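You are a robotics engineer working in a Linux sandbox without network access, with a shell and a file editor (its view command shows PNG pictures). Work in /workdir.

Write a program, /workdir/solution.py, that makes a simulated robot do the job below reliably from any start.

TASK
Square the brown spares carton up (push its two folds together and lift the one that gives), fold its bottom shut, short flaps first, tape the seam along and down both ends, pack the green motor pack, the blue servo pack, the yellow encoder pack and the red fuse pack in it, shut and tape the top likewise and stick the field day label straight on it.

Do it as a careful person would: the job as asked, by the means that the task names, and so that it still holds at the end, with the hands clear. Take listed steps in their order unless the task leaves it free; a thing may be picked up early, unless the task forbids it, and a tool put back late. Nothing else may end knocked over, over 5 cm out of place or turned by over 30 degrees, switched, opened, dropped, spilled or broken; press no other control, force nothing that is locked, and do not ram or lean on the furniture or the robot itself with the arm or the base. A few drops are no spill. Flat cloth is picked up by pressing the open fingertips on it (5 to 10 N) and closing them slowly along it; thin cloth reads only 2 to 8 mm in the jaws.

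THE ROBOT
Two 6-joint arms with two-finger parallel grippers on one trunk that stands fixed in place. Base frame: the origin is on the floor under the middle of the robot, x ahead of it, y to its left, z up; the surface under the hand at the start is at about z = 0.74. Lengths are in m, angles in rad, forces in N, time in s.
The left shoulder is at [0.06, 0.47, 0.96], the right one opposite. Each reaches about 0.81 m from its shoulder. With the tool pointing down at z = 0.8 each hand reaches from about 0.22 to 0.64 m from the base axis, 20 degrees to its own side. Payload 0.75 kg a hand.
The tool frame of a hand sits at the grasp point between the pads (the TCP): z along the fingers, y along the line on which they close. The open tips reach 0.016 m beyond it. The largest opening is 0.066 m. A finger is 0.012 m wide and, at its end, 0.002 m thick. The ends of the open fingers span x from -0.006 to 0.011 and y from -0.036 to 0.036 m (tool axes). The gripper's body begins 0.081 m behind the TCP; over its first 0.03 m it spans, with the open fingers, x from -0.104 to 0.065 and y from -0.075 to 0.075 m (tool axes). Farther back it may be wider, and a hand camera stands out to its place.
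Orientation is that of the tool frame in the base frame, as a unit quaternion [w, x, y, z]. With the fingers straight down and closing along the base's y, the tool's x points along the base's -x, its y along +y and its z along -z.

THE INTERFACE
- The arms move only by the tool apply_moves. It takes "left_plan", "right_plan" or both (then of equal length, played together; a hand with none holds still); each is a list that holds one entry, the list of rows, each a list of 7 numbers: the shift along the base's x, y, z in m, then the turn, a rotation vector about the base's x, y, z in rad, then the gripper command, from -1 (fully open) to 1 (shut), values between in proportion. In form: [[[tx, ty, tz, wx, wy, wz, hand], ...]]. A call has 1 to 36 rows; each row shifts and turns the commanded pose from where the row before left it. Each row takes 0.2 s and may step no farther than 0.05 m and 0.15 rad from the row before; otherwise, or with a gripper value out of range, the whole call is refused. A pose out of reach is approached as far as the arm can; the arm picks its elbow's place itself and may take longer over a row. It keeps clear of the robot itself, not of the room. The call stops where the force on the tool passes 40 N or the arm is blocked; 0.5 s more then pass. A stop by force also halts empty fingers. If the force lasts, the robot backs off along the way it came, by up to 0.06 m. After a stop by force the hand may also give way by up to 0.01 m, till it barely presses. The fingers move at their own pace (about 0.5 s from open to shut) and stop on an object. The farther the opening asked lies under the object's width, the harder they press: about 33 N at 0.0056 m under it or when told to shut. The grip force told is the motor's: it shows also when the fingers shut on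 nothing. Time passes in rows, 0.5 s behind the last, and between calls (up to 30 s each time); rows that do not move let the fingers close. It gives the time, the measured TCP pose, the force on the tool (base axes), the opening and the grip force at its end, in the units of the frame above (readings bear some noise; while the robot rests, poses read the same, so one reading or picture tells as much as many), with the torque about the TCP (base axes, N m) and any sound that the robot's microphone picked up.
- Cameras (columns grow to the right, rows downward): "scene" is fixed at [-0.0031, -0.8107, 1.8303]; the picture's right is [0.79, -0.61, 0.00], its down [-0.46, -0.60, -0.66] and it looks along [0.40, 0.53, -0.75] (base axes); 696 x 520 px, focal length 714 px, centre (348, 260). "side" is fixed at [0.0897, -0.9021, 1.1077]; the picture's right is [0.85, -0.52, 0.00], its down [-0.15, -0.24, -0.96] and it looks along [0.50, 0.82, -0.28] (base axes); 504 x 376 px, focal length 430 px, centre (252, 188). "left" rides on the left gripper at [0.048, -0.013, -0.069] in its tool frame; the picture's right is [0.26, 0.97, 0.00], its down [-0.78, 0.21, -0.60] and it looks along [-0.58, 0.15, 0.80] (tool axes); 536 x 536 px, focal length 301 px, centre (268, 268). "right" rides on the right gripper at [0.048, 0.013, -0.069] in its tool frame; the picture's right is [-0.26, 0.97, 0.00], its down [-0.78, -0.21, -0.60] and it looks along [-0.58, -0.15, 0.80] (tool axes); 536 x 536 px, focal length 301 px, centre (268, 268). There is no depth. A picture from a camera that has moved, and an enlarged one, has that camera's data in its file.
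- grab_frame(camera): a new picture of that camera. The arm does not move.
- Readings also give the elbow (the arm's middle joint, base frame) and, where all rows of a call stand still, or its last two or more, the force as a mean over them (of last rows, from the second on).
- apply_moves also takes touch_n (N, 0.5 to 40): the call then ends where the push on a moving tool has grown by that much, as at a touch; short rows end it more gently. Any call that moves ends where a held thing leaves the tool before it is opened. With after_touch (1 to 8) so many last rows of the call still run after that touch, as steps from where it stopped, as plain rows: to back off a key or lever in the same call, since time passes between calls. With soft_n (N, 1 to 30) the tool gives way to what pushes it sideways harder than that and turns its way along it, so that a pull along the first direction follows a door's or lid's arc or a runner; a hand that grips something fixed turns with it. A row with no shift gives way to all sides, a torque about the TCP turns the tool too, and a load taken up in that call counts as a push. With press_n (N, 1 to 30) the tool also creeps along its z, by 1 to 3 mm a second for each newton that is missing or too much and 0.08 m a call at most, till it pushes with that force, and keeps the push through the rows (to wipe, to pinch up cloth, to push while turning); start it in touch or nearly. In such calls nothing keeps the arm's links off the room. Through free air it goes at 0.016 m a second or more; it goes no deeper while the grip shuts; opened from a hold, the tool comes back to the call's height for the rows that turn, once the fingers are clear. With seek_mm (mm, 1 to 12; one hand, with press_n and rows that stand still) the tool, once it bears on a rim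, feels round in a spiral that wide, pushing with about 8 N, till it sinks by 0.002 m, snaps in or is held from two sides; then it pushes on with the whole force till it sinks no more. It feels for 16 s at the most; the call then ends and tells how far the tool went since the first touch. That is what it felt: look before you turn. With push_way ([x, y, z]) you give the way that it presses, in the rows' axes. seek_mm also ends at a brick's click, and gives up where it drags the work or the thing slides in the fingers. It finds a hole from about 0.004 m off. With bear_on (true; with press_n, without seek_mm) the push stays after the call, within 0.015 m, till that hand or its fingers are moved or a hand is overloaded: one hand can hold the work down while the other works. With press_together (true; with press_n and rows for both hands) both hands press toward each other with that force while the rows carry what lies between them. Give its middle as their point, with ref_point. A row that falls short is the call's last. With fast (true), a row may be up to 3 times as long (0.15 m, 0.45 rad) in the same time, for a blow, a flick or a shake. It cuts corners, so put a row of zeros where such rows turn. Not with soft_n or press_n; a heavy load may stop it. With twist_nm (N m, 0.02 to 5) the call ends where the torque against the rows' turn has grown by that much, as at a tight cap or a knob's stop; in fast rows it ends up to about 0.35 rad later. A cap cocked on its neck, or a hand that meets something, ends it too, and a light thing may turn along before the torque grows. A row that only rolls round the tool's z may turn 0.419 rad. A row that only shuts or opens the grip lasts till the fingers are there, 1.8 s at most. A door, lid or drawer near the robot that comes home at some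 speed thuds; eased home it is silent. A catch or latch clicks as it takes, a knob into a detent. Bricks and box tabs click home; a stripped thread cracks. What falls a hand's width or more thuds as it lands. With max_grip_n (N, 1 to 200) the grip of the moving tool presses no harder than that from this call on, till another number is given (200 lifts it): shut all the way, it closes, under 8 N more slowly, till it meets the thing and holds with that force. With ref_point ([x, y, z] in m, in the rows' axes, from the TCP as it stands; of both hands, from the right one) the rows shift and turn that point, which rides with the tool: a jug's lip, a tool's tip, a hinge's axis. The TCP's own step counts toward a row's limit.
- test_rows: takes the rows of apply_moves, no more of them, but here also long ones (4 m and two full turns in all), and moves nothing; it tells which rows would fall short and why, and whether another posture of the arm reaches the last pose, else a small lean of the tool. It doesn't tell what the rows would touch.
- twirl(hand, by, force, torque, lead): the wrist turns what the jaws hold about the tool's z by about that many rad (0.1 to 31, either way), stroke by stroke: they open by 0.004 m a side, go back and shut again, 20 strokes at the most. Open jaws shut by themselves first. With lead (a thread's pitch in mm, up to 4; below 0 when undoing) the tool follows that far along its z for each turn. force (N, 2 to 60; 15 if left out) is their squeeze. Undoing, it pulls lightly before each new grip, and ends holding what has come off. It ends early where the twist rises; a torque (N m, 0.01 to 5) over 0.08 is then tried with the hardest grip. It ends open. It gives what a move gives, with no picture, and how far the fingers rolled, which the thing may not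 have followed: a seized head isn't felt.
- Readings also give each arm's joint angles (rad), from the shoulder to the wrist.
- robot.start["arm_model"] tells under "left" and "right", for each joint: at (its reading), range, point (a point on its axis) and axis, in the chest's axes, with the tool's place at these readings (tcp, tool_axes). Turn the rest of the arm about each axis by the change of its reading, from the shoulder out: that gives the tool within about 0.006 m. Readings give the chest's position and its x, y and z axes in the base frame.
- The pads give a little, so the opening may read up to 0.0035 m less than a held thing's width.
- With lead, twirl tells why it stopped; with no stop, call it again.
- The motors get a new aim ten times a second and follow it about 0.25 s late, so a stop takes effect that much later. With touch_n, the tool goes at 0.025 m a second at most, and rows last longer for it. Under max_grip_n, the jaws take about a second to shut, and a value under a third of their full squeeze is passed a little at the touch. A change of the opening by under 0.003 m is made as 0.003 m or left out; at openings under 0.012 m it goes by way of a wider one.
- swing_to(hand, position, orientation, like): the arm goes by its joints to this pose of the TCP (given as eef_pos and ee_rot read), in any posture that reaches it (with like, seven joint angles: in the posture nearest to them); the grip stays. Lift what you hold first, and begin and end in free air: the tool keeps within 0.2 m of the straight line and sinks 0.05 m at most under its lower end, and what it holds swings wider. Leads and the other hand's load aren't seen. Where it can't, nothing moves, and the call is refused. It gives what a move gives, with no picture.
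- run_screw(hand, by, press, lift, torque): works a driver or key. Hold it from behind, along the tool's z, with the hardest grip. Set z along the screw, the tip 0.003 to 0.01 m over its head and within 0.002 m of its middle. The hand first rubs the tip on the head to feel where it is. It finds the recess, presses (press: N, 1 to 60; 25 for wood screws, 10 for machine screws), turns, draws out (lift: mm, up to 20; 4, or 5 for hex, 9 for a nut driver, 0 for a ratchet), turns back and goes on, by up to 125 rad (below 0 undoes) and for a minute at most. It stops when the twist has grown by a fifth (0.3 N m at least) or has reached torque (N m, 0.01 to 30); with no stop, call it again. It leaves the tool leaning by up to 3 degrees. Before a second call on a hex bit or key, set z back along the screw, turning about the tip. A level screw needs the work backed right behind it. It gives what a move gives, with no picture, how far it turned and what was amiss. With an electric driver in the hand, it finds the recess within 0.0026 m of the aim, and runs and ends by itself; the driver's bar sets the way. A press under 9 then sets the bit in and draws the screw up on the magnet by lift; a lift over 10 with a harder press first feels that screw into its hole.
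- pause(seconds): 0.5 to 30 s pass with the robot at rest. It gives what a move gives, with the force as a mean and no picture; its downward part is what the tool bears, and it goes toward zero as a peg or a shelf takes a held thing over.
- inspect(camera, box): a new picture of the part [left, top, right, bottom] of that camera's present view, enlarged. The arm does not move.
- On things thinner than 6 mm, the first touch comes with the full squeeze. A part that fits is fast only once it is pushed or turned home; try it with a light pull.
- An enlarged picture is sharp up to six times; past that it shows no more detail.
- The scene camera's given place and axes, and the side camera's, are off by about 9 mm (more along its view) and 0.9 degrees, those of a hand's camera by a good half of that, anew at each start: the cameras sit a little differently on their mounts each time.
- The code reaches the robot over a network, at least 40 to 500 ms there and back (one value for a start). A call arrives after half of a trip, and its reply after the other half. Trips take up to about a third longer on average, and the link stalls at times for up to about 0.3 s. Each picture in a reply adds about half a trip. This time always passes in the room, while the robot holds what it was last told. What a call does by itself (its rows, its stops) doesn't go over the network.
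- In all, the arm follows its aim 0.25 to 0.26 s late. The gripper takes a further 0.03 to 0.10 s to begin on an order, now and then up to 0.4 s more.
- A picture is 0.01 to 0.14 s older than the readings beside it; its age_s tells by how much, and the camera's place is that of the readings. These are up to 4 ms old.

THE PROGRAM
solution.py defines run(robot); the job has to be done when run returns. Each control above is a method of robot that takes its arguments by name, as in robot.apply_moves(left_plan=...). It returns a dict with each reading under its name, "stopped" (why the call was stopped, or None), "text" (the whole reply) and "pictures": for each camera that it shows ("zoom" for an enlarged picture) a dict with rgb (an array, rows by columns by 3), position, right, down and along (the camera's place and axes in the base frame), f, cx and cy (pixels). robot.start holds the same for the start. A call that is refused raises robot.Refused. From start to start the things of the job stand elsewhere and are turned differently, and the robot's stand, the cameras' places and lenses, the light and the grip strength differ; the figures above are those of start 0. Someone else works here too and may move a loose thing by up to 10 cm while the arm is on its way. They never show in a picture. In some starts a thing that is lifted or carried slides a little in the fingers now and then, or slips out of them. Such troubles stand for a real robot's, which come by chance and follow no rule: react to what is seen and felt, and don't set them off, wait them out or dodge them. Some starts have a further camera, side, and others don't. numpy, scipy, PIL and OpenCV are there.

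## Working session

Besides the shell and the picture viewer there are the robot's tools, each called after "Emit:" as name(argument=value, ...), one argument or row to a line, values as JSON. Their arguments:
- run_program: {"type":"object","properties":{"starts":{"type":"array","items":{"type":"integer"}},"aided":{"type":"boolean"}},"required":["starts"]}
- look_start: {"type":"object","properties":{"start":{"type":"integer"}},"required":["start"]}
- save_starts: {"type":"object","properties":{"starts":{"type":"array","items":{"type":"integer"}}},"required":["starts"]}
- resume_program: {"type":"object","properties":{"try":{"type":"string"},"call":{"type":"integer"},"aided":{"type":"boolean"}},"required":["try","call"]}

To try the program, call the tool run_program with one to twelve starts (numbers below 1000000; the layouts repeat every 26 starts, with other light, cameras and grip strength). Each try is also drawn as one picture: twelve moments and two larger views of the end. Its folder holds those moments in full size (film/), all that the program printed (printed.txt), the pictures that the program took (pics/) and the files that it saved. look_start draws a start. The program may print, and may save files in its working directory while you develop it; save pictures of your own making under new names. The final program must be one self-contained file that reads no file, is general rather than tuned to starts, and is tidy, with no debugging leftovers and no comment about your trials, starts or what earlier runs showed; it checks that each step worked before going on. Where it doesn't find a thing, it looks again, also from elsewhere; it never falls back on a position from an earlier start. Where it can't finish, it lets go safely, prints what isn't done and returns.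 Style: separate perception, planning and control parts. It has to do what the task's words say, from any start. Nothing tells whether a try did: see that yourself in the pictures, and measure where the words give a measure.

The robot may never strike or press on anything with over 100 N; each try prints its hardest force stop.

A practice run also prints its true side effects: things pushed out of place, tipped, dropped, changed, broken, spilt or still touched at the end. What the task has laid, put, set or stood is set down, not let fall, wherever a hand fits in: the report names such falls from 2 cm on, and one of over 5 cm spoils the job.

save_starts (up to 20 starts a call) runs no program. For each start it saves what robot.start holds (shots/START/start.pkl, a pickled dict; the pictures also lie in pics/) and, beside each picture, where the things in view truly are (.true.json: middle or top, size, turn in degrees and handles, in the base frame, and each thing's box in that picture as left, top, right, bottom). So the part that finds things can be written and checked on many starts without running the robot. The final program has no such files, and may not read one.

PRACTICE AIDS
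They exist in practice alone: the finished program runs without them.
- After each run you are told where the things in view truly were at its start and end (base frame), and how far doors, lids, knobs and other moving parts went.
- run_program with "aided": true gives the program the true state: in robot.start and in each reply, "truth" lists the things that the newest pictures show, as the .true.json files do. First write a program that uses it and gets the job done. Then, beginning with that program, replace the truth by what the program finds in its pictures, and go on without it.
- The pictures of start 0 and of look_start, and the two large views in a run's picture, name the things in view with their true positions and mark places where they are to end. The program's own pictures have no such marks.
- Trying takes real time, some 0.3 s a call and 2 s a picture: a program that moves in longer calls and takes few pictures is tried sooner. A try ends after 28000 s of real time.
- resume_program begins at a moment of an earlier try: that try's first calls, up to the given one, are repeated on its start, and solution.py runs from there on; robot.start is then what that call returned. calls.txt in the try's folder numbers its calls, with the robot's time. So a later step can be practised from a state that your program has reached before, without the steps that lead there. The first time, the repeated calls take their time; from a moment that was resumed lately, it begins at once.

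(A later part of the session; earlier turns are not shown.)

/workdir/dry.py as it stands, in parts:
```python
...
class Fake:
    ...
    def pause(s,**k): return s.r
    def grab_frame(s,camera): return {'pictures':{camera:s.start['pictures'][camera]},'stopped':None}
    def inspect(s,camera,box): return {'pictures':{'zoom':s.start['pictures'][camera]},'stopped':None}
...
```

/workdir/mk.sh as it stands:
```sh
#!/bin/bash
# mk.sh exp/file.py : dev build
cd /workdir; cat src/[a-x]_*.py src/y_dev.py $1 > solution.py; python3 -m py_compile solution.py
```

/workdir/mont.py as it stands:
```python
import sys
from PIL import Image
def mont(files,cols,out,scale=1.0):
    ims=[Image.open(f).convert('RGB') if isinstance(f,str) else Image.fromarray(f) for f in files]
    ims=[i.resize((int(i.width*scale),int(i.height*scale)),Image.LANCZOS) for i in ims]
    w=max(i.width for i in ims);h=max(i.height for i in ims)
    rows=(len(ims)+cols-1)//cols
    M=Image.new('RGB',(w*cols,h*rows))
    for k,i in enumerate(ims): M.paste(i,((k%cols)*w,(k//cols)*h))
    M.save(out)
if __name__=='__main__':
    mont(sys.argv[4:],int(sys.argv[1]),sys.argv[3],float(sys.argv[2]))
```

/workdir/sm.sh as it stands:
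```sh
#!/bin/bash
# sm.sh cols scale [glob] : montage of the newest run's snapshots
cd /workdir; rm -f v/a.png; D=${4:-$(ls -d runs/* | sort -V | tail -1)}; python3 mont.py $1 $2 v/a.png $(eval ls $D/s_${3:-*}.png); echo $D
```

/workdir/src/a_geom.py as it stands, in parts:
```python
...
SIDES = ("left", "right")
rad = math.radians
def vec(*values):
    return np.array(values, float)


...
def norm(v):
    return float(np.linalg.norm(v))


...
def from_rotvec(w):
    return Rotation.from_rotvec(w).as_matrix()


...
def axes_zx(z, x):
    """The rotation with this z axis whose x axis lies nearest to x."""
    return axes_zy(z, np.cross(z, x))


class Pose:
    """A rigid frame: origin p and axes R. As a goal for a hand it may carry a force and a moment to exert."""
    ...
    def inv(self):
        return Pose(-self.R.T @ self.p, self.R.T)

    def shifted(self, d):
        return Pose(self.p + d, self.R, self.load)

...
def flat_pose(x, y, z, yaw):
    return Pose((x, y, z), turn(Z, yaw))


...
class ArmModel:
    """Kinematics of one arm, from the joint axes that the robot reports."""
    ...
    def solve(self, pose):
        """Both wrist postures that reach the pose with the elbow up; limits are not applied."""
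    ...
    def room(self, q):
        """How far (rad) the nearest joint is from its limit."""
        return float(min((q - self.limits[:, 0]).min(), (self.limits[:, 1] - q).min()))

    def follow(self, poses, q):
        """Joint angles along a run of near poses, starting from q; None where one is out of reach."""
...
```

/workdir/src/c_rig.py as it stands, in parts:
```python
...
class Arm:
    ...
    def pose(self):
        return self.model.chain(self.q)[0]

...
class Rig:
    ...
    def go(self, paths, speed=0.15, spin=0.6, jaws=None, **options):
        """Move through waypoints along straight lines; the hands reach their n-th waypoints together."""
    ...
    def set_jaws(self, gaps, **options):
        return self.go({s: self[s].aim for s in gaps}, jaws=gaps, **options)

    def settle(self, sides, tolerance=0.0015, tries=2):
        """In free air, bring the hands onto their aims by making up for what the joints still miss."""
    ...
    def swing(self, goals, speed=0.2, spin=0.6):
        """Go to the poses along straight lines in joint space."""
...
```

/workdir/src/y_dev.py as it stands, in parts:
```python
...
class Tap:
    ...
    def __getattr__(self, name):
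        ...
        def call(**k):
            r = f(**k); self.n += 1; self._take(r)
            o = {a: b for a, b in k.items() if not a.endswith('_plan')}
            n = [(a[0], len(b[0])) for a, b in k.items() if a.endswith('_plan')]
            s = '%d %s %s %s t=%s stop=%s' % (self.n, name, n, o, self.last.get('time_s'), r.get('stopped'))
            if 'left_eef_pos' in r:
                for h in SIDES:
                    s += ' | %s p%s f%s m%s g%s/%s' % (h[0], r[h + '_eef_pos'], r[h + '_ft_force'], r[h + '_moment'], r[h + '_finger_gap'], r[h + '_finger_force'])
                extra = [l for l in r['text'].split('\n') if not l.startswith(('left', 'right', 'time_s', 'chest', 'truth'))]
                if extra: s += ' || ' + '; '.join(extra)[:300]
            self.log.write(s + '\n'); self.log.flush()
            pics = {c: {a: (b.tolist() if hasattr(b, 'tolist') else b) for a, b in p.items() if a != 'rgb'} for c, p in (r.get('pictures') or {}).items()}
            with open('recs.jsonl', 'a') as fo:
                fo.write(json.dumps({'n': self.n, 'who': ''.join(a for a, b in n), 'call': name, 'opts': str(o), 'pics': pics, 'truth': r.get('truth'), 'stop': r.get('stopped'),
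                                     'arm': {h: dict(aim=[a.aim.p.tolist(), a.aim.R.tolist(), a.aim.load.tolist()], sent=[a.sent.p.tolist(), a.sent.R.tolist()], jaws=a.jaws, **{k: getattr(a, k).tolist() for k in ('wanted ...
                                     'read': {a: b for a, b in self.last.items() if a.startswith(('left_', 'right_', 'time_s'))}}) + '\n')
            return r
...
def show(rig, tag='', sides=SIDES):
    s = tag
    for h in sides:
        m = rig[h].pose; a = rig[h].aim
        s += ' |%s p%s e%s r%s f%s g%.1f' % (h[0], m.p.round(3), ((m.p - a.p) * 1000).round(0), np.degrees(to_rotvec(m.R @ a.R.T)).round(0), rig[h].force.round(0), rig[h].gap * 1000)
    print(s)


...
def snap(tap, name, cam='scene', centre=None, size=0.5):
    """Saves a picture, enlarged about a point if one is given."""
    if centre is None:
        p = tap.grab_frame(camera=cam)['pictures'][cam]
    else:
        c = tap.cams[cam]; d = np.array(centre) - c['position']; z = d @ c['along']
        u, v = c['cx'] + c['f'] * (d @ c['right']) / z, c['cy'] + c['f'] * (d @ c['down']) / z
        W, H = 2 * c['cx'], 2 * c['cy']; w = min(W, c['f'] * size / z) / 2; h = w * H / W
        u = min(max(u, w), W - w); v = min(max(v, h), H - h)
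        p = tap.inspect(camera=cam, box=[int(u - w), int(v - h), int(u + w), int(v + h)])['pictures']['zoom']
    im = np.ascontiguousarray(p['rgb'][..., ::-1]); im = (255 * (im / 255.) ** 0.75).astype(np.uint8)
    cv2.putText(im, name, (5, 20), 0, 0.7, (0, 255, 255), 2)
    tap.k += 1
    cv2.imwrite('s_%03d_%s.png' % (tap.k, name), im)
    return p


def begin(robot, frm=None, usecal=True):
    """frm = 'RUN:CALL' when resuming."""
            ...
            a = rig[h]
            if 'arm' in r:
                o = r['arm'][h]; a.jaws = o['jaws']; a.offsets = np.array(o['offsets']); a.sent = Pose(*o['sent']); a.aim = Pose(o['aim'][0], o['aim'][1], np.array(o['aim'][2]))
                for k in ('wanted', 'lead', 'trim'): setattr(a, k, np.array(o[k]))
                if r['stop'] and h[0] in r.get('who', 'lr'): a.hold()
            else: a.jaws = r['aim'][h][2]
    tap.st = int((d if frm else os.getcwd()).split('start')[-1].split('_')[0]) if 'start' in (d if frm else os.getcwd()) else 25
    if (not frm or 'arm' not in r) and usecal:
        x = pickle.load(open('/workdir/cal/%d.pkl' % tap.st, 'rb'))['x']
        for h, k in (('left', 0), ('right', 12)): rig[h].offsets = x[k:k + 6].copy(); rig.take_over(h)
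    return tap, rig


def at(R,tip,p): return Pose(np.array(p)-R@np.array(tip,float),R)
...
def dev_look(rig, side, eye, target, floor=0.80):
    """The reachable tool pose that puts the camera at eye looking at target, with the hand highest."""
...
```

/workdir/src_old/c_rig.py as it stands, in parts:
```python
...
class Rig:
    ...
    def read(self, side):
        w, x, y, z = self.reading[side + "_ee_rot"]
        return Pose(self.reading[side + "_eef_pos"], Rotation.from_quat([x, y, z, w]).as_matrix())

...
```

View /workdir/v/a.png

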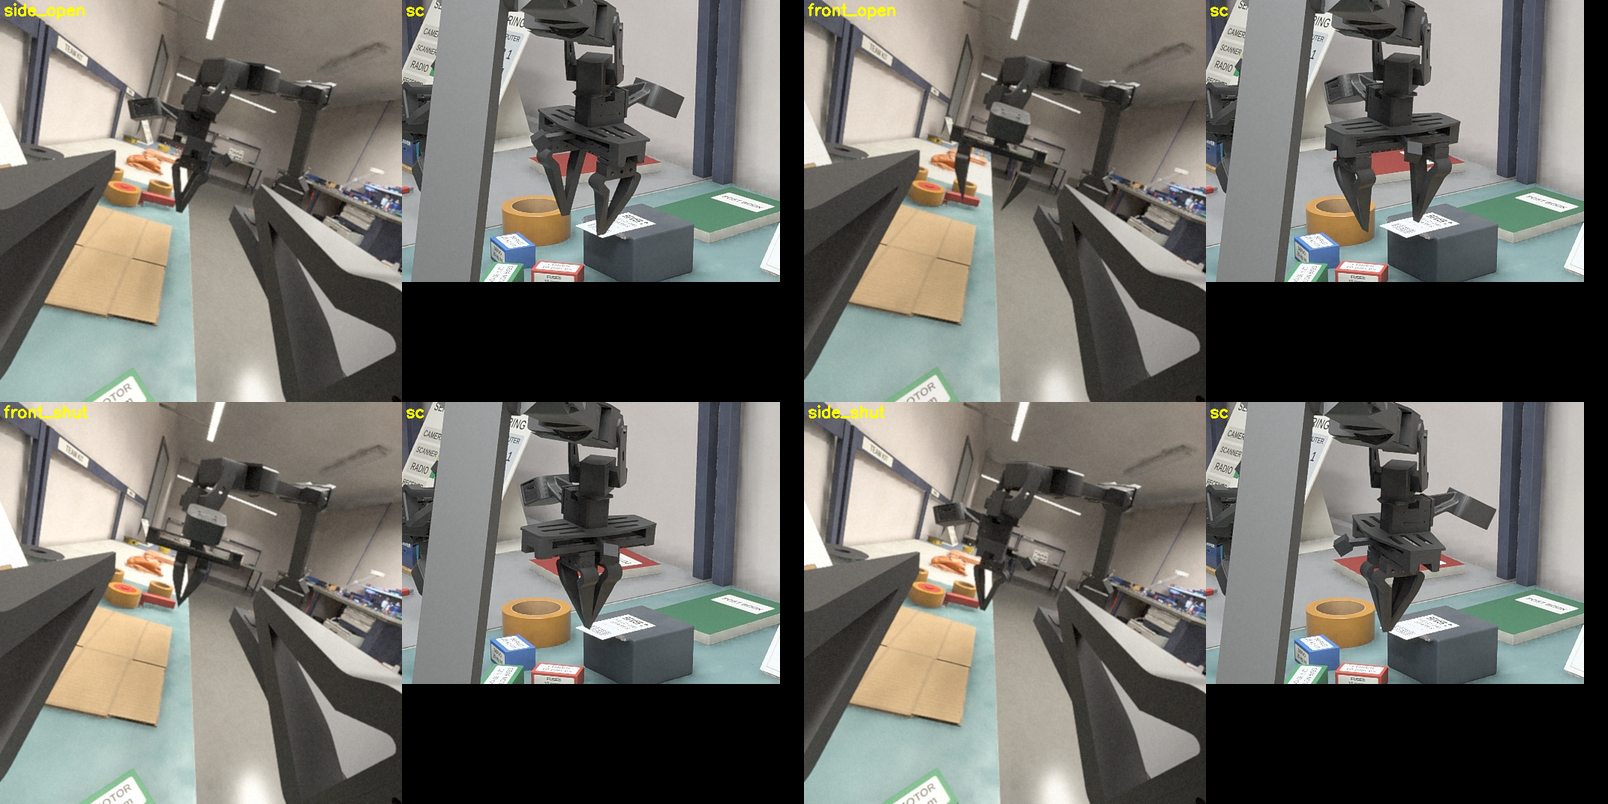

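```bash
cd /workdir; cat > src/b_view.py <<'E'


# ======================================================================
# Perception: pictures
# ======================================================================


class View:
    """A picture with its camera: pose has x to the picture's right, y down and z along the view."""

    def __init__(self, picture, pose=None):
        self.rgb = np.ascontiguousarray(picture["rgb"], np.uint8)
        self.f = float(picture["f"])
        self.centre = vec(picture["cx"], picture["cy"]) - 0.5
        self.given = Pose(picture["position"], axes_zx(picture["along"], picture["right"]))
        self.pose = self.given if pose is None else pose
        self.size = vec(self.rgb.shape[1], self.rgb.shape[0])

    def project(self, points):
        local = self.pose.inv()(points)
        return self.centre + self.f * local[..., :2] / np.maximum(local[..., 2:], 1e-3)

    def rays(self, pixels):
        flat = (np.asarray(pixels, float) - self.centre) / self.f
        return np.concatenate([flat, np.ones(flat.shape[:-1] + (1,))], -1) @ self.pose.R.T

    def on_level(self, pixels, z):
        rays = self.rays(pixels)
        return self.pose.p + rays * (z - self.pose.p[2]) / rays[..., 2:]

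    def sample(self, points, image=None):
        """The picture's values where it shows these points (an array of rows by columns by 3)."""
        pixels = self.project(points).astype(np.float32)
        return cv2.remap(self.rgb if image is None else image, pixels, None, cv2.INTER_LINEAR)


def grid(frame, half_x, half_y, step):
    """Points on a frame's xy plane, laid out as a picture: x to the right, y upward."""
    x, y = np.meshgrid(np.arange(-half_x, half_x + step / 2, step), np.arange(half_y, -half_y - step / 2, -step))
    return frame(np.dstack([x, y, np.zeros_like(x)]))
E
cat >> src/y_dev.py <<'E'


def cview(tap, side, centre=None, size=0.3):
    """Calibrated hand-camera view (dev calibration file)."""
    c = pickle.load(open('/workdir/cal/%d.pkl' % tap.st, 'rb')); k = 12 * SIDES.index(side); x = c['x']
    P = tap.rig[side].pose * Pose(*c['mount'][side]) * Pose(x[k + 6:k + 9], from_rotvec(x[k + 9:k + 12]))
    v = View(tap.grab_frame(camera=side)['pictures'][side], P)
    if centre is not None:
        u = v.project(np.array(centre)); w = min(268, v.f * size / 2 / norm(centre - P.p)); u = np.clip(u, w, 536 - w)
        z = View(tap.inspect(camera=side, box=[int(u[0] - w), int(u[1] - w), int(u[0] + w), int(u[1] + w)])['pictures']['zoom'])
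        z.pose = P * v.given.inv() * z.given; v = z
    tap.k += 1; pickle.dump(dict(rgb=v.rgb, f=v.f, centre=v.centre, p=v.pose.p, R=v.pose.R), open('v_%03d.pkl' % tap.k, 'wb'))
    return v
def save(tap, name, rgb):
    im = np.ascontiguousarray(rgb[..., ::-1]); cv2.putText(im, name, (5, 20), 0, 0.7, (0, 255, 255), 2); tap.k += 1
    cv2.imwrite('s_%03d_%s.png' % (tap.k, name), im)
def loadv(fn):
    d = pickle.load(open(fn, 'rb')); v = View.__new__(View); v.rgb = d['rgb']; v.f = d['f']; v.centre = d['centre']; v.pose = Pose(d['p'], d['R']); v.size = vec(*v.rgb.shape[1::-1]); return v
E
cat > exp/e18.py <<'E'
def run(robot):
    tap,rig=begin(robot,'028:129')
    G=flat_pose(0.544,-0.566,0.769,rad(10))
    rig.go({s:rig[s].aim.shifted(Z*0.05+Y*k*0.12) for s,k in (('left',1),('right',-1))},jaws={s:0.066 for s in SIDES})
    for eye,tg,size in ((G((0.0,0,0.25)),G((0,0,0)),None),(G((0.13,-0.04,0.15)),G((0.125,-0.04,0.02)),0.13),(G((0.06,0.10,0.13)),G((0.125,-0.04,0.0)),0.13),(G((0.03,-0.14,0.13)),G((0.1,-0.04,0.0)),0.16),(G((-0.08,-0.13,0.13)),G((-0.07,-0.02,0.0)),0.2)):
        rig.swing({'right':dev_look(rig,'right',eye,tg,0.82)})
        v=cview(tap,'right',None if size is None else tg,size); save(tap,'g',v.rgb)
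    print(tap.n,[t for k,t in tap.truth.items() if 'gun' in k])
E
./mk.sh exp/e18.py; python3 dry.py 028:129
```

```text
dry ok, t=218
```

Emit:
resume_program(
  try="028_start25",
  call=129,
  aided=true,
)

```text
start 25: the program ran to its end; ended at 219 s after 15 calls; force stops 0; side effects: none; picture: runs/029_start25/film.png
truly, at the start (base frame, m): green motor pack middle [0.439, 0.077, 0.76], turned -136.0 degrees; brown spares carton inside top [0.475, -0.175, 0.818], turned -90.0 degrees; blue servo pack middle [0.533, 0.196, 0.757], turned -100.0 degrees; yellow encoder pack middle [0.448, 0.231, 0.759], turned -25.0 degrees; red fuse pack middle [0.541, 0.092, 0.752], turned -51.0 degrees; field day label middle [0.625, 0.07, 0.815], turned -90.0 degrees; brown spares carton left bottom flap middle [0.435, -0.14, 0.748], turned to 0.0 degrees (shut 90.0, open 0.0); brown spares carton front bottom flap middle [0.431, -0.175, 0.742], turned to 0.0 degrees (shut 90.0, open 0.0); brown spares carton left wall middle [0.52, -0.14, 0.748], turned to 2.0 degrees (shut 90.0, open 0.0); brown spares carton back bottom flap middle [0.431, -0.325, 0.751], turned to 0.0 degrees (shut 90.0, open 0.0); brown spares carton right bottom flap middle [0.435, -0.36, 0.744], turned to -0.0 degrees (shut 90.0, open 0.0); brown spares carton back wall middle [0.52, -0.325, 0.751], turned to 178.0 degrees (shut 90.0, open 0.0); brown spares carton left top flap middle [0.605, -0.14, 0.748], turned to 0.0 degrees (shut 90.0, open 0.0); brown spares carton front top flap middle [0.609, -0.175, 0.742], turned to 0.0 degrees (shut 90.0, open 0.0); brown spares carton right wall middle [0.52, -0.36, 0.744], turned to 2.0 degrees (shut 90.0, open 0.0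)
truly, at the end (base frame, m): brown spares carton middle [0.34, -0.147, 0.866], turned -93.0 degrees; green motor pack middle [0.42, 0.34, 0.76], turned -177.0 degrees; brown spares carton inside top [0.416, -0.152, 0.911], turned -93.0 degrees; blue servo pack middle [0.498, 0.378, 0.774], turned -173.0 degrees; yellow encoder pack middle [0.402, 0.409, 0.759], turned 1.0 degrees; red fuse pack middle [0.516, 0.284, 0.752], turned 6.0 degrees; field day label middle [0.625, 0.07, 0.815], turned -90.0 degrees; red tape gun middle [0.544, -0.566, 0.769], turned 10.0 degrees; parcel tape roll middle [0.47, -0.77, 0.764], turned 90.0 degrees; brown spares carton left bottom flap middle [0.419, -0.077, 0.931], turned to 62.8 degrees (shut 90.0, open 0.0); brown spares carton left wall middle [0.423, -0.043, 0.866], turned to 87.6 degrees (shut 90.0, open 0.0); brown spares carton front bottom flap middle [0.339, -0.147, 0.955], turned to -1.5 degrees (shut 90.0, open 0.0); brown spares carton back bottom flap middle [0.492, -0.162, 0.955], turned to 1.1 degrees (shut 90.0, open 0.0); brown spares carton back wall middle [0.493, -0.162, 0.866], turned to 92.4 degrees (shut 90.0, open 0.0); brown spares carton left top flap middle [0.423, -0.043, 0.782], turned to -0.0 degrees (shut 90.0, open 0.0); brown spares carton right bottom flap middle [0.413, -0.23, 0.925], turned to 72.5 degrees (shut 90.0, open 0.0)
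truly, parts that move: brown spares carton left bottom flap turns from 90 (shut) to 0 (open) degrees: 0 at the start, 0 to 113 on the way, 62.8 at the end; brown spares carton front bottom flap turns from 90 (shut) to 0 (open) degrees: 0 at the start, -2.2 to 0.1 on the way, -1.5 at the end; brown spares carton left wall turns from 90 (shut) to 0 (open) degrees: 2 at the start, 2 to 91.1 on the way, 87.6 at the end; brown spares carton back bottom flap turns from 90 (shut) to 0 (open) degrees: 0 at the start, 0 to 1.5 on the way, 1.1 at the end; brown spares carton right bottom flap turns from 90 (shut) to 0 (open) degrees: -0 at the start, -0 to 124.7 on the way, 72.5 at the end; brown spares carton back wall turns from 90 (shut) to 0 (open) degrees: 178 at the start, 88.9 to 178 on the way, 92.4 at the end; brown spares carton left top flap turns from 90 (shut) to 0 (open) degrees: 0 at the start, 0 to 0 on the way, -0 at the end; brown spares carton front top flap turns from 90 (shut) to 0 (open) degrees: 0 at the start, 0 to 0 on the way, 0 at the end
144 [{'name': 'red tape gun', 'centre': [0.544, -0.566, 0.769], 'size': [0.307, 0.125, 0.058], 'yaw': 10.0, 'tilt': 0, 'foot_top_z': [0.74, 0.798], 'handles': [[0.455, -0.599, 0.769]]}]
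```

```bash
cd /workdir; ./sm.sh 3 1.0
```

```text
runs/029_start25
```

View /workdir/v/a.png

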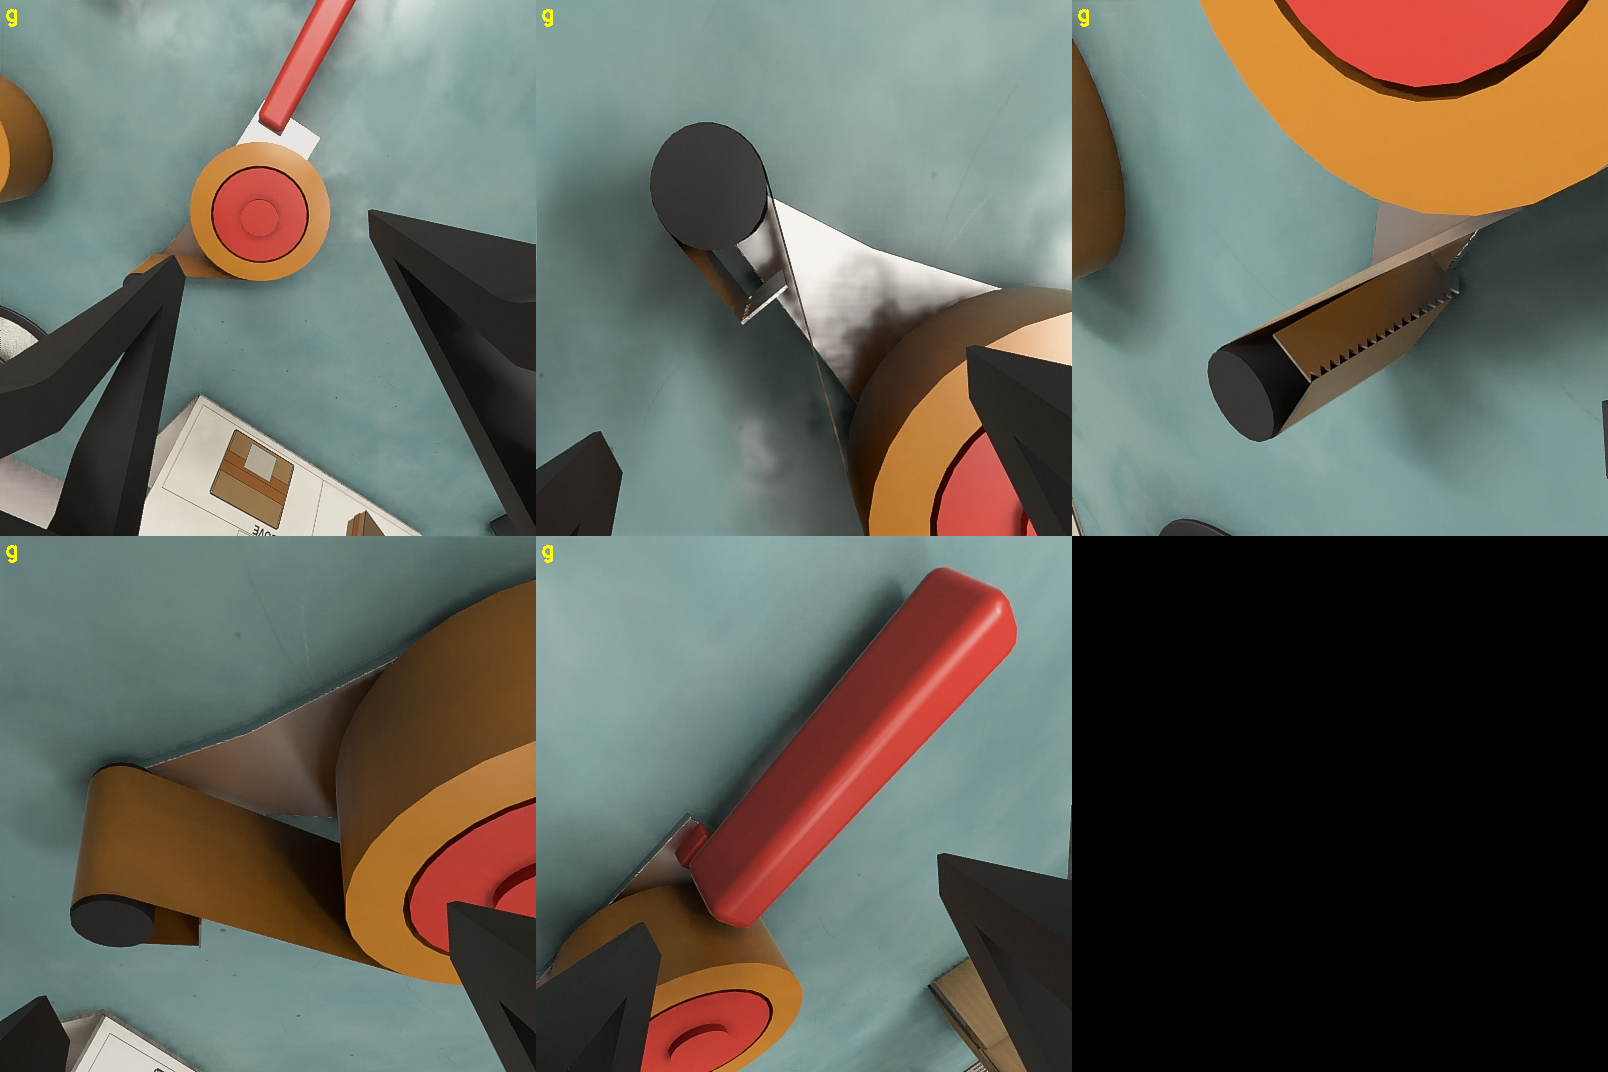

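```bash
cd /workdir; cat > lib.py <<'E'
import glob,re
for f in sorted(glob.glob('/workdir/src/[a-y]_*.py')): exec(open(f).read())
def gridded(im,hx,hy,step,every=0.01,c=(0,0)):
    im=im.copy()
    for x in np.arange(math.ceil((c[0]-hx)/every)*every,c[0]+hx,every):
        u=int(round((x-c[0]+hx)/step)); cv2.line(im,(u,0),(u,8),(255,255,0),1); cv2.putText(im,'%d'%round(x*1000),(u-10,20),0,0.33,(255,255,0))
        for y in np.arange(math.ceil((c[1]-hy)/every)*every,c[1]+hy,every):
            v=int(round((hy-y+c[1])/step)); im[max(v-1,0):v+1,max(u-1,0):u+1]=(255,255,0); cv2.putText(im,'%d'%round(y*1000),(0,v+3),0,0.33,(255,255,0))
    return im
def out(ims,fn='/workdir/v/a.png',cols=None):
    H=max(i.shape[0] for i in ims); W=max(i.shape[1] for i in ims); cols=cols or len(ims)
    ims=[np.pad(i if i.ndim==3 else np.dstack([i]*3),((0,H-i.shape[0]),(0,W-i.shape[1]),(0,0))) for i in ims]; ims+=[ims[0]*0]*(-len(ims)%cols)
    cv2.imwrite(fn,np.vstack([np.hstack(ims[k:k+cols]) for k in range(0,len(ims),cols)])[...,::-1])
E
python3 - <<'E'
exec(open('/workdir/lib.py').read())
V=[loadv(f) for f in sorted(glob.glob('runs/029*/v_*.pkl'))]; G=flat_pose(0.544,-0.566,0.769,rad(10)); ims=[]
for k,c,z,h in ((1,(0.125,-0.04),0.026,0.04),(2,(0.125,-0.04),0.026,0.04),(3,(0.125,-0.04),0.026,0.04),(0,(0,0),0.024,0.08),(0,(-0.085,-0.02),0.016,0.08),(4,(-0.085,-0.02),0.016,0.08)):
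    ims.append(gridded(V[k].sample(grid(G*Pose((*c,z)),h,h,h/220)),h,h,h/220,0.01 if h<0.05 else 0.02,c))
out(ims,cols=3)
E
```

```text
(no output)
```

View /workdir/v/a.png

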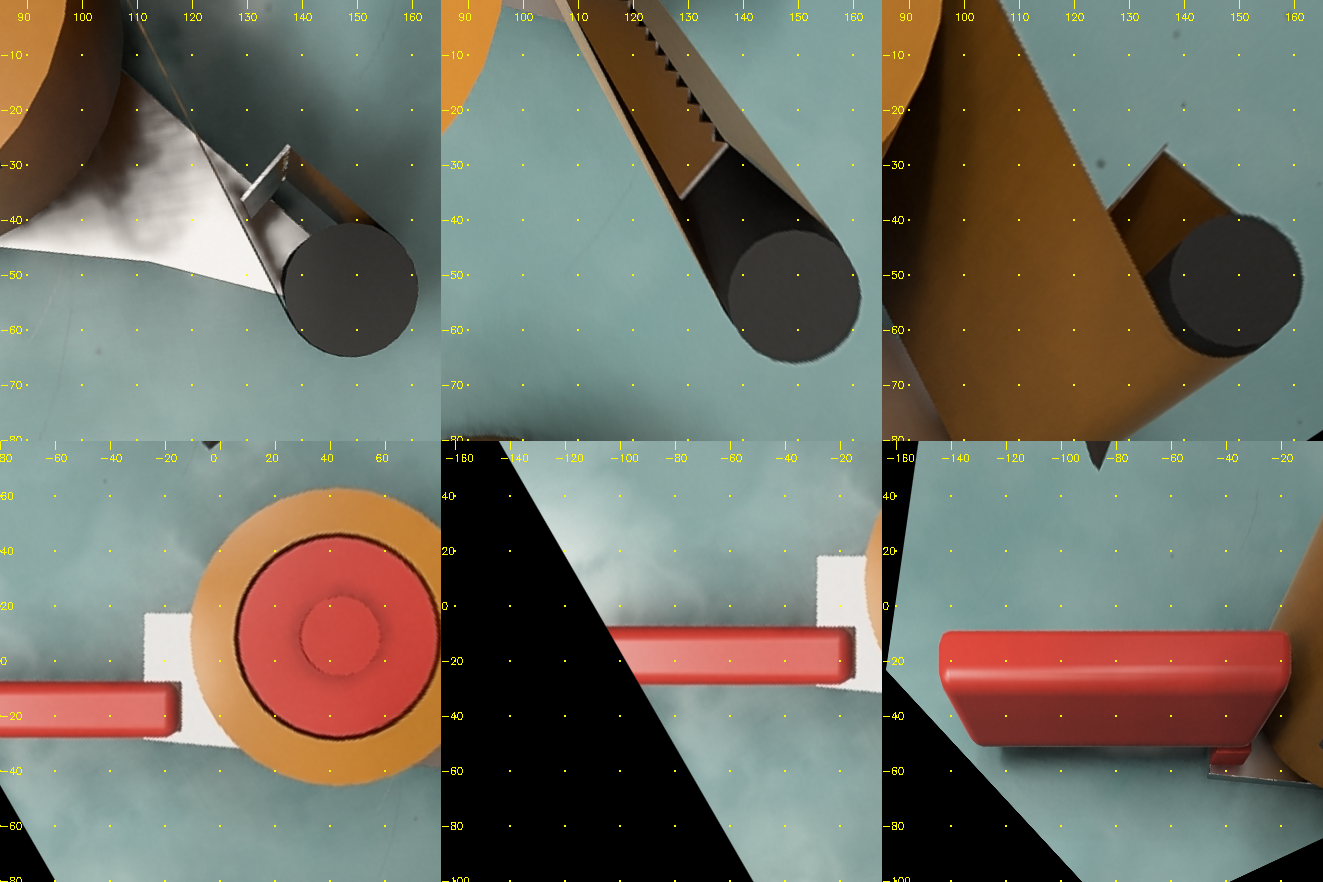

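```bash
cd /workdir; cat > k2.py <<'E'
exec(open('/workdir/lib.py').read())
np.set_printoptions(precision=2,suppress=True,linewidth=170)
st=pickle.load(open('/workdir/shots/25/start.pkl','rb'))
M={h:ArmModel(st['arm_model'][h],np.array(st['chest position'])) for h in SIDES}
def grasp(beta,k,u=-0.045):
    b=rad(beta); return Pose((u,-0.018,-0.006),axes_zx(vec(math.sin(b),0,-math.cos(b)),k*vec(math.cos(b),0,math.sin(b))))
def gun(p,al,t=Y):
    a=rad(al); u=-math.cos(a)*t-math.sin(a)*Z; v=-math.sin(a)*t+math.cos(a)*Z
    return at(np.column_stack([u,v,np.cross(u,v)]),(0.149,-0.0525,0),p)
def best(m,poses):
    o=[]
    for q in m.solve(poses[0]):
        T=m.follow(poses,q)
        if T is None: continue
        reach=max(norm(P.p-0.2*P.R[:,2]-m.shoulder) for P in poses)
        o.append((round(min(m.room(x) for x in T),2),round(np.abs(T[:,4]).min(),2),round(reach,3),T[0],T[-1]))
    return max(o,key=lambda x:x[0]) if o else None
if __name__=='__main__':
  for k in (-1,1):
    for beta in (0,15,30,45):
        g=grasp(beta,k); print('k',k,'beta',beta)
        for G in ((0.544,-0.566,10),(0.433,-0.629,15),(0.5,-0.55,-15)): print('   pick',best(M['right'],[flat_pose(G[0],G[1],0.769,rad(G[2]))*g]))
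        for xc,yc,top in ((0.43,-0.15,0.92),(0.43,-0.08,0.92),(0.47,-0.1,0.92),(0.43,-0.08,0.85)):
            path=[gun((xc,yc-0.125,top-0.05),85),gun((xc,yc-0.125,top+0.012),85),gun((xc,yc,top+0.012),70),gun((xc,yc+0.125,top+0.012),55),gun((xc,yc+0.125,top-0.05),50)]
            print('   ',xc,yc,top,best(M['right'],[p*g for p in path]))
E
python3 k2.py | sed 's/np.float64//g; s/array//g'
```

```text
k -1 beta 0
   pick (0.56, (0.86), 0.459, ([-0.27,  0.67,  1.62, -0.  ,  0.86, -0.44]), ([-0.27,  0.67,  1.62, -0.  ,  0.86, -0.44]))
   pick (0.73, (0.68), 0.383, ([-0.51,  0.49,  1.97, -0.  ,  0.68, -0.77]), ([-0.51,  0.49,  1.97, -0.  ,  0.68, -0.77]))
   pick (0.69, (0.72), 0.401, ([-0.22,  0.53,  1.89,  0.  ,  0.72,  0.05]), ([-0.22,  0.53,  1.89,  0.  ,  0.72,  0.05]))
    0.43 -0.15 0.92 (0.29, (0.9), 0.577, ([ 0.79, -0.11,  2.41, -2.15,  1.02, -0.76]), ([ 1.26,  0.93,  0.82, -1.63,  1.26, -2.09]))
    0.43 -0.08 0.92 None
    0.47 -0.1 0.92 None
    0.43 -0.08 0.85 None
k -1 beta 15
   pick (0.65, (0.51), 0.413, ([-0.32,  0.57,  1.84,  0.25,  0.51, -0.7 ]), ([-0.32,  0.57,  1.84,  0.25,  0.51, -0.7 ]))
   pick (0.78, (0.46), 0.348, ([-0.62,  0.44,  2.11,  0.46,  0.46, -1.28]), ([-0.62,  0.44,  2.11,  0.46,  0.46, -1.28]))
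   pick (0.78, (0.33), 0.349, ([-0.21,  0.44,  2.11, -0.04,  0.33,  0.09]), ([-0.21,  0.44,  2.11, -0.04,  0.33,  0.09]))
    0.43 -0.15 0.92 None
    0.43 -0.08 0.92 None
    0.47 -0.1 0.92 None
    0.43 -0.08 0.85 None
k -1 beta 30
   pick (0.68, (0.3), 0.372, ([-0.38,  0.54,  2.02,  1.13,  0.3 , -1.61]), ([-0.38,  0.54,  2.02,  1.13,  0.3 , -1.61]))
   pick (0.77, (0.46), 0.32, ([-0.73,  0.45,  2.22,  1.23,  0.46, -2.13]), ([-0.73,  0.45,  2.22,  1.23,  0.46, -2.13]))
   pick (0.8, (0.1), 0.302, ([-0.2 ,  0.42,  2.29,  0.31, -0.1 , -0.25]), ([-0.2 ,  0.42,  2.29,  0.31, -0.1 , -0.25]))
    0.43 -0.15 0.92 None
    0.43 -0.08 0.92 None
    0.47 -0.1 0.92 None
    0.43 -0.08 0.85 None
k -1 beta 45
   pick (0.64, (0.49), 0.341, ([-0.45,  0.58,  2.14, -1.05, -0.49,  0.52]), ([-0.45,  0.58,  2.14, -1.05, -0.49,  0.52]))
   pick (0.69, (0.69), 0.304, ([-0.85,  0.53,  2.29, -1.46, -0.69,  0.46]), ([-0.85,  0.53,  2.29, -1.46, -0.69,  0.46]))
   pick (0.68, (0.56), 0.266, ([-0.19,  0.49,  2.43,  0.09, -0.56, -0.03]), ([-0.19,  0.49,  2.43,  0.09, -0.56, -0.03]))
    0.43 -0.15 0.92 None
    0.43 -0.08 0.92 None
    0.47 -0.1 0.92 None
    0.43 -0.08 0.85 None
k 1 beta 0
   pick (0.36, (0.86), 0.459, ([-0.27,  0.67,  1.62,  0.  ,  0.86,  2.7 ]), ([-0.27,  0.67,  1.62,  0.  ,  0.86,  2.7 ]))
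   pick (0.69, (0.68), 0.383, ([-0.51,  0.49,  1.97,  0.  ,  0.68,  2.37]), ([-0.51,  0.49,  1.97,  0.  ,  0.68,  2.37]))
   pick (-0.04, (0.72), 0.401, ([-0.22,  0.53,  1.89, -0.  ,  0.72, -3.1 ]), ([-0.22,  0.53,  1.89, -0.  ,  0.72, -3.1 ]))
    0.43 -0.15 0.92 (0.29, (0.89), 0.577, ([ 0.79, -0.11,  2.41, -2.15,  1.01,  2.38]), ([ 1.26,  0.93,  0.82, -1.63,  1.26,  1.05]))
    0.43 -0.08 0.92 None
    0.47 -0.1 0.92 None
    0.43 -0.08 0.85 None
k 1 beta 15
   pick (0.62, (0.51), 0.413, ([-0.32,  0.57,  1.84,  0.26,  0.51,  2.44]), ([-0.32,  0.57,  1.84,  0.26,  0.51,  2.44]))
   pick (0.78, (0.46), 0.348, ([-0.62,  0.44,  2.11,  0.47,  0.46,  1.85]), ([-0.62,  0.44,  2.11,  0.47,  0.46,  1.85]))
   pick (0.0, (0.33), 0.349, ([-0.21,  0.44,  2.11, -0.04,  0.33, -3.05]), ([-0.21,  0.44,  2.11, -0.04,  0.33, -3.05]))
    0.43 -0.15 0.92 None
    0.43 -0.08 0.92 None
    0.47 -0.1 0.92 None
    0.43 -0.08 0.85 None
k 1 beta 30
   pick (0.68, (0.3), 0.372, ([-0.38,  0.54,  2.02,  1.14,  0.3 ,  1.52]), ([-0.38,  0.54,  2.02,  1.14,  0.3 ,  1.52]))
   pick (0.77, (0.46), 0.32, ([-0.73,  0.45,  2.22,  1.24,  0.46,  1.01]), ([-0.73,  0.45,  2.22,  1.24,  0.46,  1.01]))
   pick (0.22, (0.1), 0.302, ([-0.2 ,  0.42,  2.29, -2.84,  0.1 , -0.25]), ([-0.2 ,  0.42,  2.29, -2.84,  0.1 , -0.25]))
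    0.43 -0.15 0.92 None
    0.43 -0.08 0.92 None
    0.47 -0.1 0.92 None
    0.43 -0.08 0.85 None
k 1 beta 45
   pick (0.64, (0.5), 0.341, ([-0.45,  0.58,  2.14,  2.09,  0.5 ,  0.52]), ([-0.45,  0.58,  2.14,  2.09,  0.5 ,  0.52]))
   pick (0.69, (0.69), 0.304, ([-0.85,  0.53,  2.29,  1.69,  0.69,  0.46]), ([-0.85,  0.53,  2.29,  1.69,  0.69,  0.46]))
   pick (0.01, (0.56), 0.266, ([-0.19,  0.49,  2.43, -3.05,  0.56, -0.03]), ([-0.19,  0.49,  2.43, -3.05,  0.56, -0.03]))
    0.43 -0.15 0.92 None
    0.43 -0.08 0.92 None
    0.47 -0.1 0.92 None
    0.43 -0.08 0.85 None
```

```bash
cd /workdir; cat >> src/y_dev.py <<'E'


ROLLER = vec(0.149, -0.0525, 0)
def grasp(beta, u=-0.04, k=-1):
    b = rad(beta); return Pose((u, -0.018, -0.008), axes_zx(vec(math.sin(b), 0, -math.cos(b)), k * vec(math.cos(b), 0, math.sin(b))))
def gun(p, al, t=Y):
    a = rad(al); u = -math.cos(a) * t - math.sin(a) * Z; v = -math.sin(a) * t + math.cos(a) * Z
    return at(np.column_stack([u, v, np.cross(u, v)]), ROLLER, p)
E
cat > exp/e19.py <<'E'
def run(robot):
    tap,rig=begin(robot,'029:144'); a=rig['right']
    G=flat_pose(0.544,-0.566,0.769,rad(10)); g=grasp(0)
    def st(tag):
        show(rig,tag,['right']); t=tap.truth['red tape gun']; print('    q',a.q.round(2),'m',tap.last['right_moment'],tap.last['right_finger_force'],{k:t[k] for k in t if k in('centre','yaw','tilt','handles')},'hand says',(a.pose*g.inv()).p.round(3),tap.n)
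    rig.swing({'right':(G*g).shifted(Z*0.08)}); rig.set_jaws({'right':0.05}); rig.go({'right':(G*g).shifted(Z*0.04)}); rig.settle(['right'])
    rig.go({'right':G*g},speed=0.05); st('down'); rig.set_jaws({'right':0}); st('shut'); save(tap,'shut',cview(tap,'right').rgb)
    rig.go({'right':(G*g).shifted(Z*0.08)},speed=0.05); rig.pause(1); save(tap,'up',cview(tap,'right').rgb); st('up'); snap(tap,'up','scene',G.p,0.5)
    rig.pause(4); save(tap,'up2',cview(tap,'right').rgb); st('up2')
    P=gun((0.47,-0.47,0.86),80)*g
    rig.go({'right':(G*g).shifted(Z*0.2)}); rig.swing({'right':P},spin=0.4); save(tap,'upright',cview(tap,'right').rgb); st('upright'); snap(tap,'upright','scene',(0.47,-0.47,0.95),0.6)
E
./mk.sh exp/e19.py; python3 dry.py 029:144
```

```text
dry ok, t=241!! jump right [-0.09  0.07  2.1  -0.46  0.04  1.95] [-0.08  0.06  2.12 -1.89  0.02  3.45]
!! jump right [-0.08  0.06  2.12 -1.89  0.02  3.45] [-0.07  0.05  2.15 -2.77  0.06  4.41]
```

```bash
cd /workdir; sed -i 's/P=gun((0.47,-0.47,0.86),80)\*g/P=gun((0.52,-0.52,0.86),80,heading(rad(135)))*g; print(a.model.solve(P))/' exp/e19.py; ./mk.sh exp/e19.py; python3 dry.py 029:144 v | tail -4
```

```text
[array([-0.5204,  0.2656,  1.9571,  1.7346,  1.3617,  0.7261]), array([-0.5204,  0.2656,  1.9571, -1.407 , -1.3617, -2.4155])]
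upright |r p[ 0.523 -0.514  1.044] e[-3.  1. -8.] r[-0. -1. -2.] f[ 6. -3. -2.] g0.0
    q [-0.52  0.26  2.01  1.78  1.34  0.66] m [0.01, -0.08, -0.03] 0.0 {'centre': [0.544, -0.566, 0.769], 'yaw': 10.0, 'tilt': 0, 'handles': [[0.455, -0.599, 0.769]]} hand says [ 0.535 -0.538  1.008] 161
dry ok, t=237
```

Emit:
resume_program(
  try="029_start25",
  call=144,
  aided=true,
)

```text
start 25: the program ran to its end; ended at 245 s after 18 calls; force stops 0; side effects: sp gun is still touched; picture: runs/030_start25/film.png
truly, at the start (base frame, m): green motor pack middle [0.439, 0.077, 0.76], turned -136.0 degrees; brown spares carton inside top [0.475, -0.175, 0.818], turned -90.0 degrees; blue servo pack middle [0.533, 0.196, 0.757], turned -100.0 degrees; yellow encoder pack middle [0.448, 0.231, 0.759], turned -25.0 degrees; red fuse pack middle [0.541, 0.092, 0.752], turned -51.0 degrees; field day label middle [0.625, 0.07, 0.815], turned -90.0 degrees; brown spares carton left bottom flap middle [0.435, -0.14, 0.748], turned to 0.0 degrees (shut 90.0, open 0.0); brown spares carton front bottom flap middle [0.431, -0.175, 0.742], turned to 0.0 degrees (shut 90.0, open 0.0); brown spares carton left wall middle [0.52, -0.14, 0.748], turned to 2.0 degrees (shut 90.0, open 0.0); brown spares carton back bottom flap middle [0.431, -0.325, 0.751], turned to 0.0 degrees (shut 90.0, open 0.0); brown spares carton right bottom flap middle [0.435, -0.36, 0.744], turned to -0.0 degrees (shut 90.0, open 0.0); brown spares carton back wall middle [0.52, -0.325, 0.751], turned to 178.0 degrees (shut 90.0, open 0.0); brown spares carton left top flap middle [0.605, -0.14, 0.748], turned to 0.0 degrees (shut 90.0, open 0.0); brown spares carton front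 top flap middle [0.609, -0.175, 0.742], turned to 0.0 degrees (shut 90.0, open 0.0); brown spares carton right wall middle [0.52, -0.36, 0.744], turned to 2.0 degrees (shut 90.0, open 0.0)
truly, at the end (base frame, m): brown spares carton middle [0.34, -0.147, 0.866], turned -93.0 degrees; green motor pack middle [0.42, 0.34, 0.76], turned -177.0 degrees; brown spares carton inside top [0.416, -0.152, 0.911], turned -93.0 degrees; blue servo pack middle [0.498, 0.378, 0.774], turned -173.0 degrees; yellow encoder pack middle [0.402, 0.409, 0.759], turned 1.0 degrees; red fuse pack middle [0.516, 0.284, 0.752], turned 6.0 degrees; field day label middle [0.625, 0.07, 0.815], turned -90.0 degrees; red tape gun middle [0.548, -0.524, 0.995], turned 35.0 degrees; brown spares carton left bottom flap middle [0.419, -0.077, 0.931], turned to 62.8 degrees (shut 90.0, open 0.0); brown spares carton left wall middle [0.423, -0.043, 0.866], turned to 87.6 degrees (shut 90.0, open 0.0); brown spares carton front bottom flap middle [0.339, -0.147, 0.955], turned to -1.5 degrees (shut 90.0, open 0.0); brown spares carton back bottom flap middle [0.492, -0.162, 0.955], turned to 1.1 degrees (shut 90.0, open 0.0); brown spares carton back wall middle [0.493, -0.162, 0.866], turned to 92.4 degrees (shut 90.0, open 0.0); brown spares carton left top flap middle [0.423, -0.043, 0.782], turned to -0.0 degrees (shut 90.0, open 0.0); brown spares carton right bottom flap middle [0.413, -0.23, 0.925], turned to 72.5 degrees (shut 90.0, open 0.0); brown spares carton right wall middle [0.41, -0.267, 0.866], turned to 87.6 degrees (shut 90.0, open 0.0)
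truly, parts that move: brown spares carton left bottom flap turns from 90 (shut) to 0 (open) degrees: 0 at the start, 0 to 62.8 on the way, 62.8 at the end; brown spares carton front bottom flap turns from 90 (shut) to 0 (open) degrees: 0 at the start, -1.5 to 0 on the way, -1.5 at the end; brown spares carton left wall turns from 90 (shut) to 0 (open) degrees: 2 at the start, 2 to 87.6 on the way, 87.6 at the end; brown spares carton back bottom flap turns from 90 (shut) to 0 (open) degrees: 0 at the start, 0 to 1.1 on the way, 1.1 at the end; brown spares carton right bottom flap turns from 90 (shut) to 0 (open) degrees: -0 at the start, -0 to 72.5 on the way, 72.5 at the end; brown spares carton back wall turns from 90 (shut) to 0 (open) degrees: 178 at the start, 92.4 to 178 on the way, 92.4 at the end; brown spares carton left top flap turns from 90 (shut) to 0 (open) degrees: 0 at the start, 0 to 0 on the way, -0 at the end; brown spares carton front top flap turns from 90 (shut) to 0 (open) degrees: 0 at the start, 0 to 1.5 on the way, 1.5 at the end
down |r p[ 0.506 -0.592  0.76 ] e[-1. -2. -1.] r[-0.  0. -0.] f[0. 0. 2.] g50.0
    q [-0.26  0.68  1.6  -0.01  0.86 -0.43] m [0.04, 0.13, -0.03] 0.1 {'centre': [0.544, -0.566, 0.769], 'yaw': 10.0, 'tilt': 0, 'handles': [[0.455, -0.599, 0.769]]} hand says [ 0.543 -0.568  0.768] 150
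shut |r p[ 0.506 -0.592  0.759] e[-1. -2. -2.] r[-0.  0. -0.] f[ 2. -1.  2.] g20.2
    q [-0.26  0.69  1.6  -0.01  0.86 -0.43] m [0.22, 0.01, 0.01] 32.9 {'centre': [0.544, -0.566, 0.769], 'yaw': 10.0, 'tilt': 0, 'handles': [[0.455, -0.6, 0.769]]} hand says [ 0.543 -0.568  0.767] 151
up |r p[ 0.505 -0.59   0.834] e[-2.  1. -7.] r[0. 1. 0.] f[ 0. -1. -8.] g20.2
    q [-0.26  0.54  1.56 -0.    1.06 -0.44] m [-0.16, 0.21, 0.05] 32.8 {'centre': [0.543, -0.564, 0.843], 'yaw': 10.0, 'tilt': 2, 'handles': [[0.454, -0.598, 0.845]]} hand says [ 0.542 -0.565  0.842] 155
up2 |r p[ 0.506 -0.59   0.836] e[-1.  1. -5.] r[0. 1. 0.] f[ 1. -0. -7.] g20.2
    q [-0.26  0.54  1.56 -0.    1.06 -0.44] m [-0.19, 0.24, 0.0] 32.5 {'centre': [0.544, -0.565, 0.845], 'yaw': 10.0, 'tilt': 2, 'handles': [[0.455, -0.599, 0.847]]} hand says [ 0.543 -0.565  0.843] 158
[array([-0.5204,  0.2656,  1.9571,  1.7346,  1.3617,  0.7261]), array([-0.5204,  0.2656,  1.9571, -1.407 , -1.3617, -2.4155])]
upright |r p[ 0.527 -0.516  1.043] e[ 0. -1. -9.] r[0. 2. 0.] f[ 4. -3. -6.] g19.9
    q [-0.52  0.28  1.96  1.72  1.36  0.74] m [-0.02, 0.21, 0.04] 33.4 {'centre': [0.548, -0.524, 0.995], 'yaw': 35.0, 'tilt': 120, 'handles': [[0.495, -0.54, 1.073]]} hand says [ 0.538 -0.539  1.006] 161
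```

```bash
cd /workdir; ./sm.sh 3 0.75
```

```text
runs/030_start25
```

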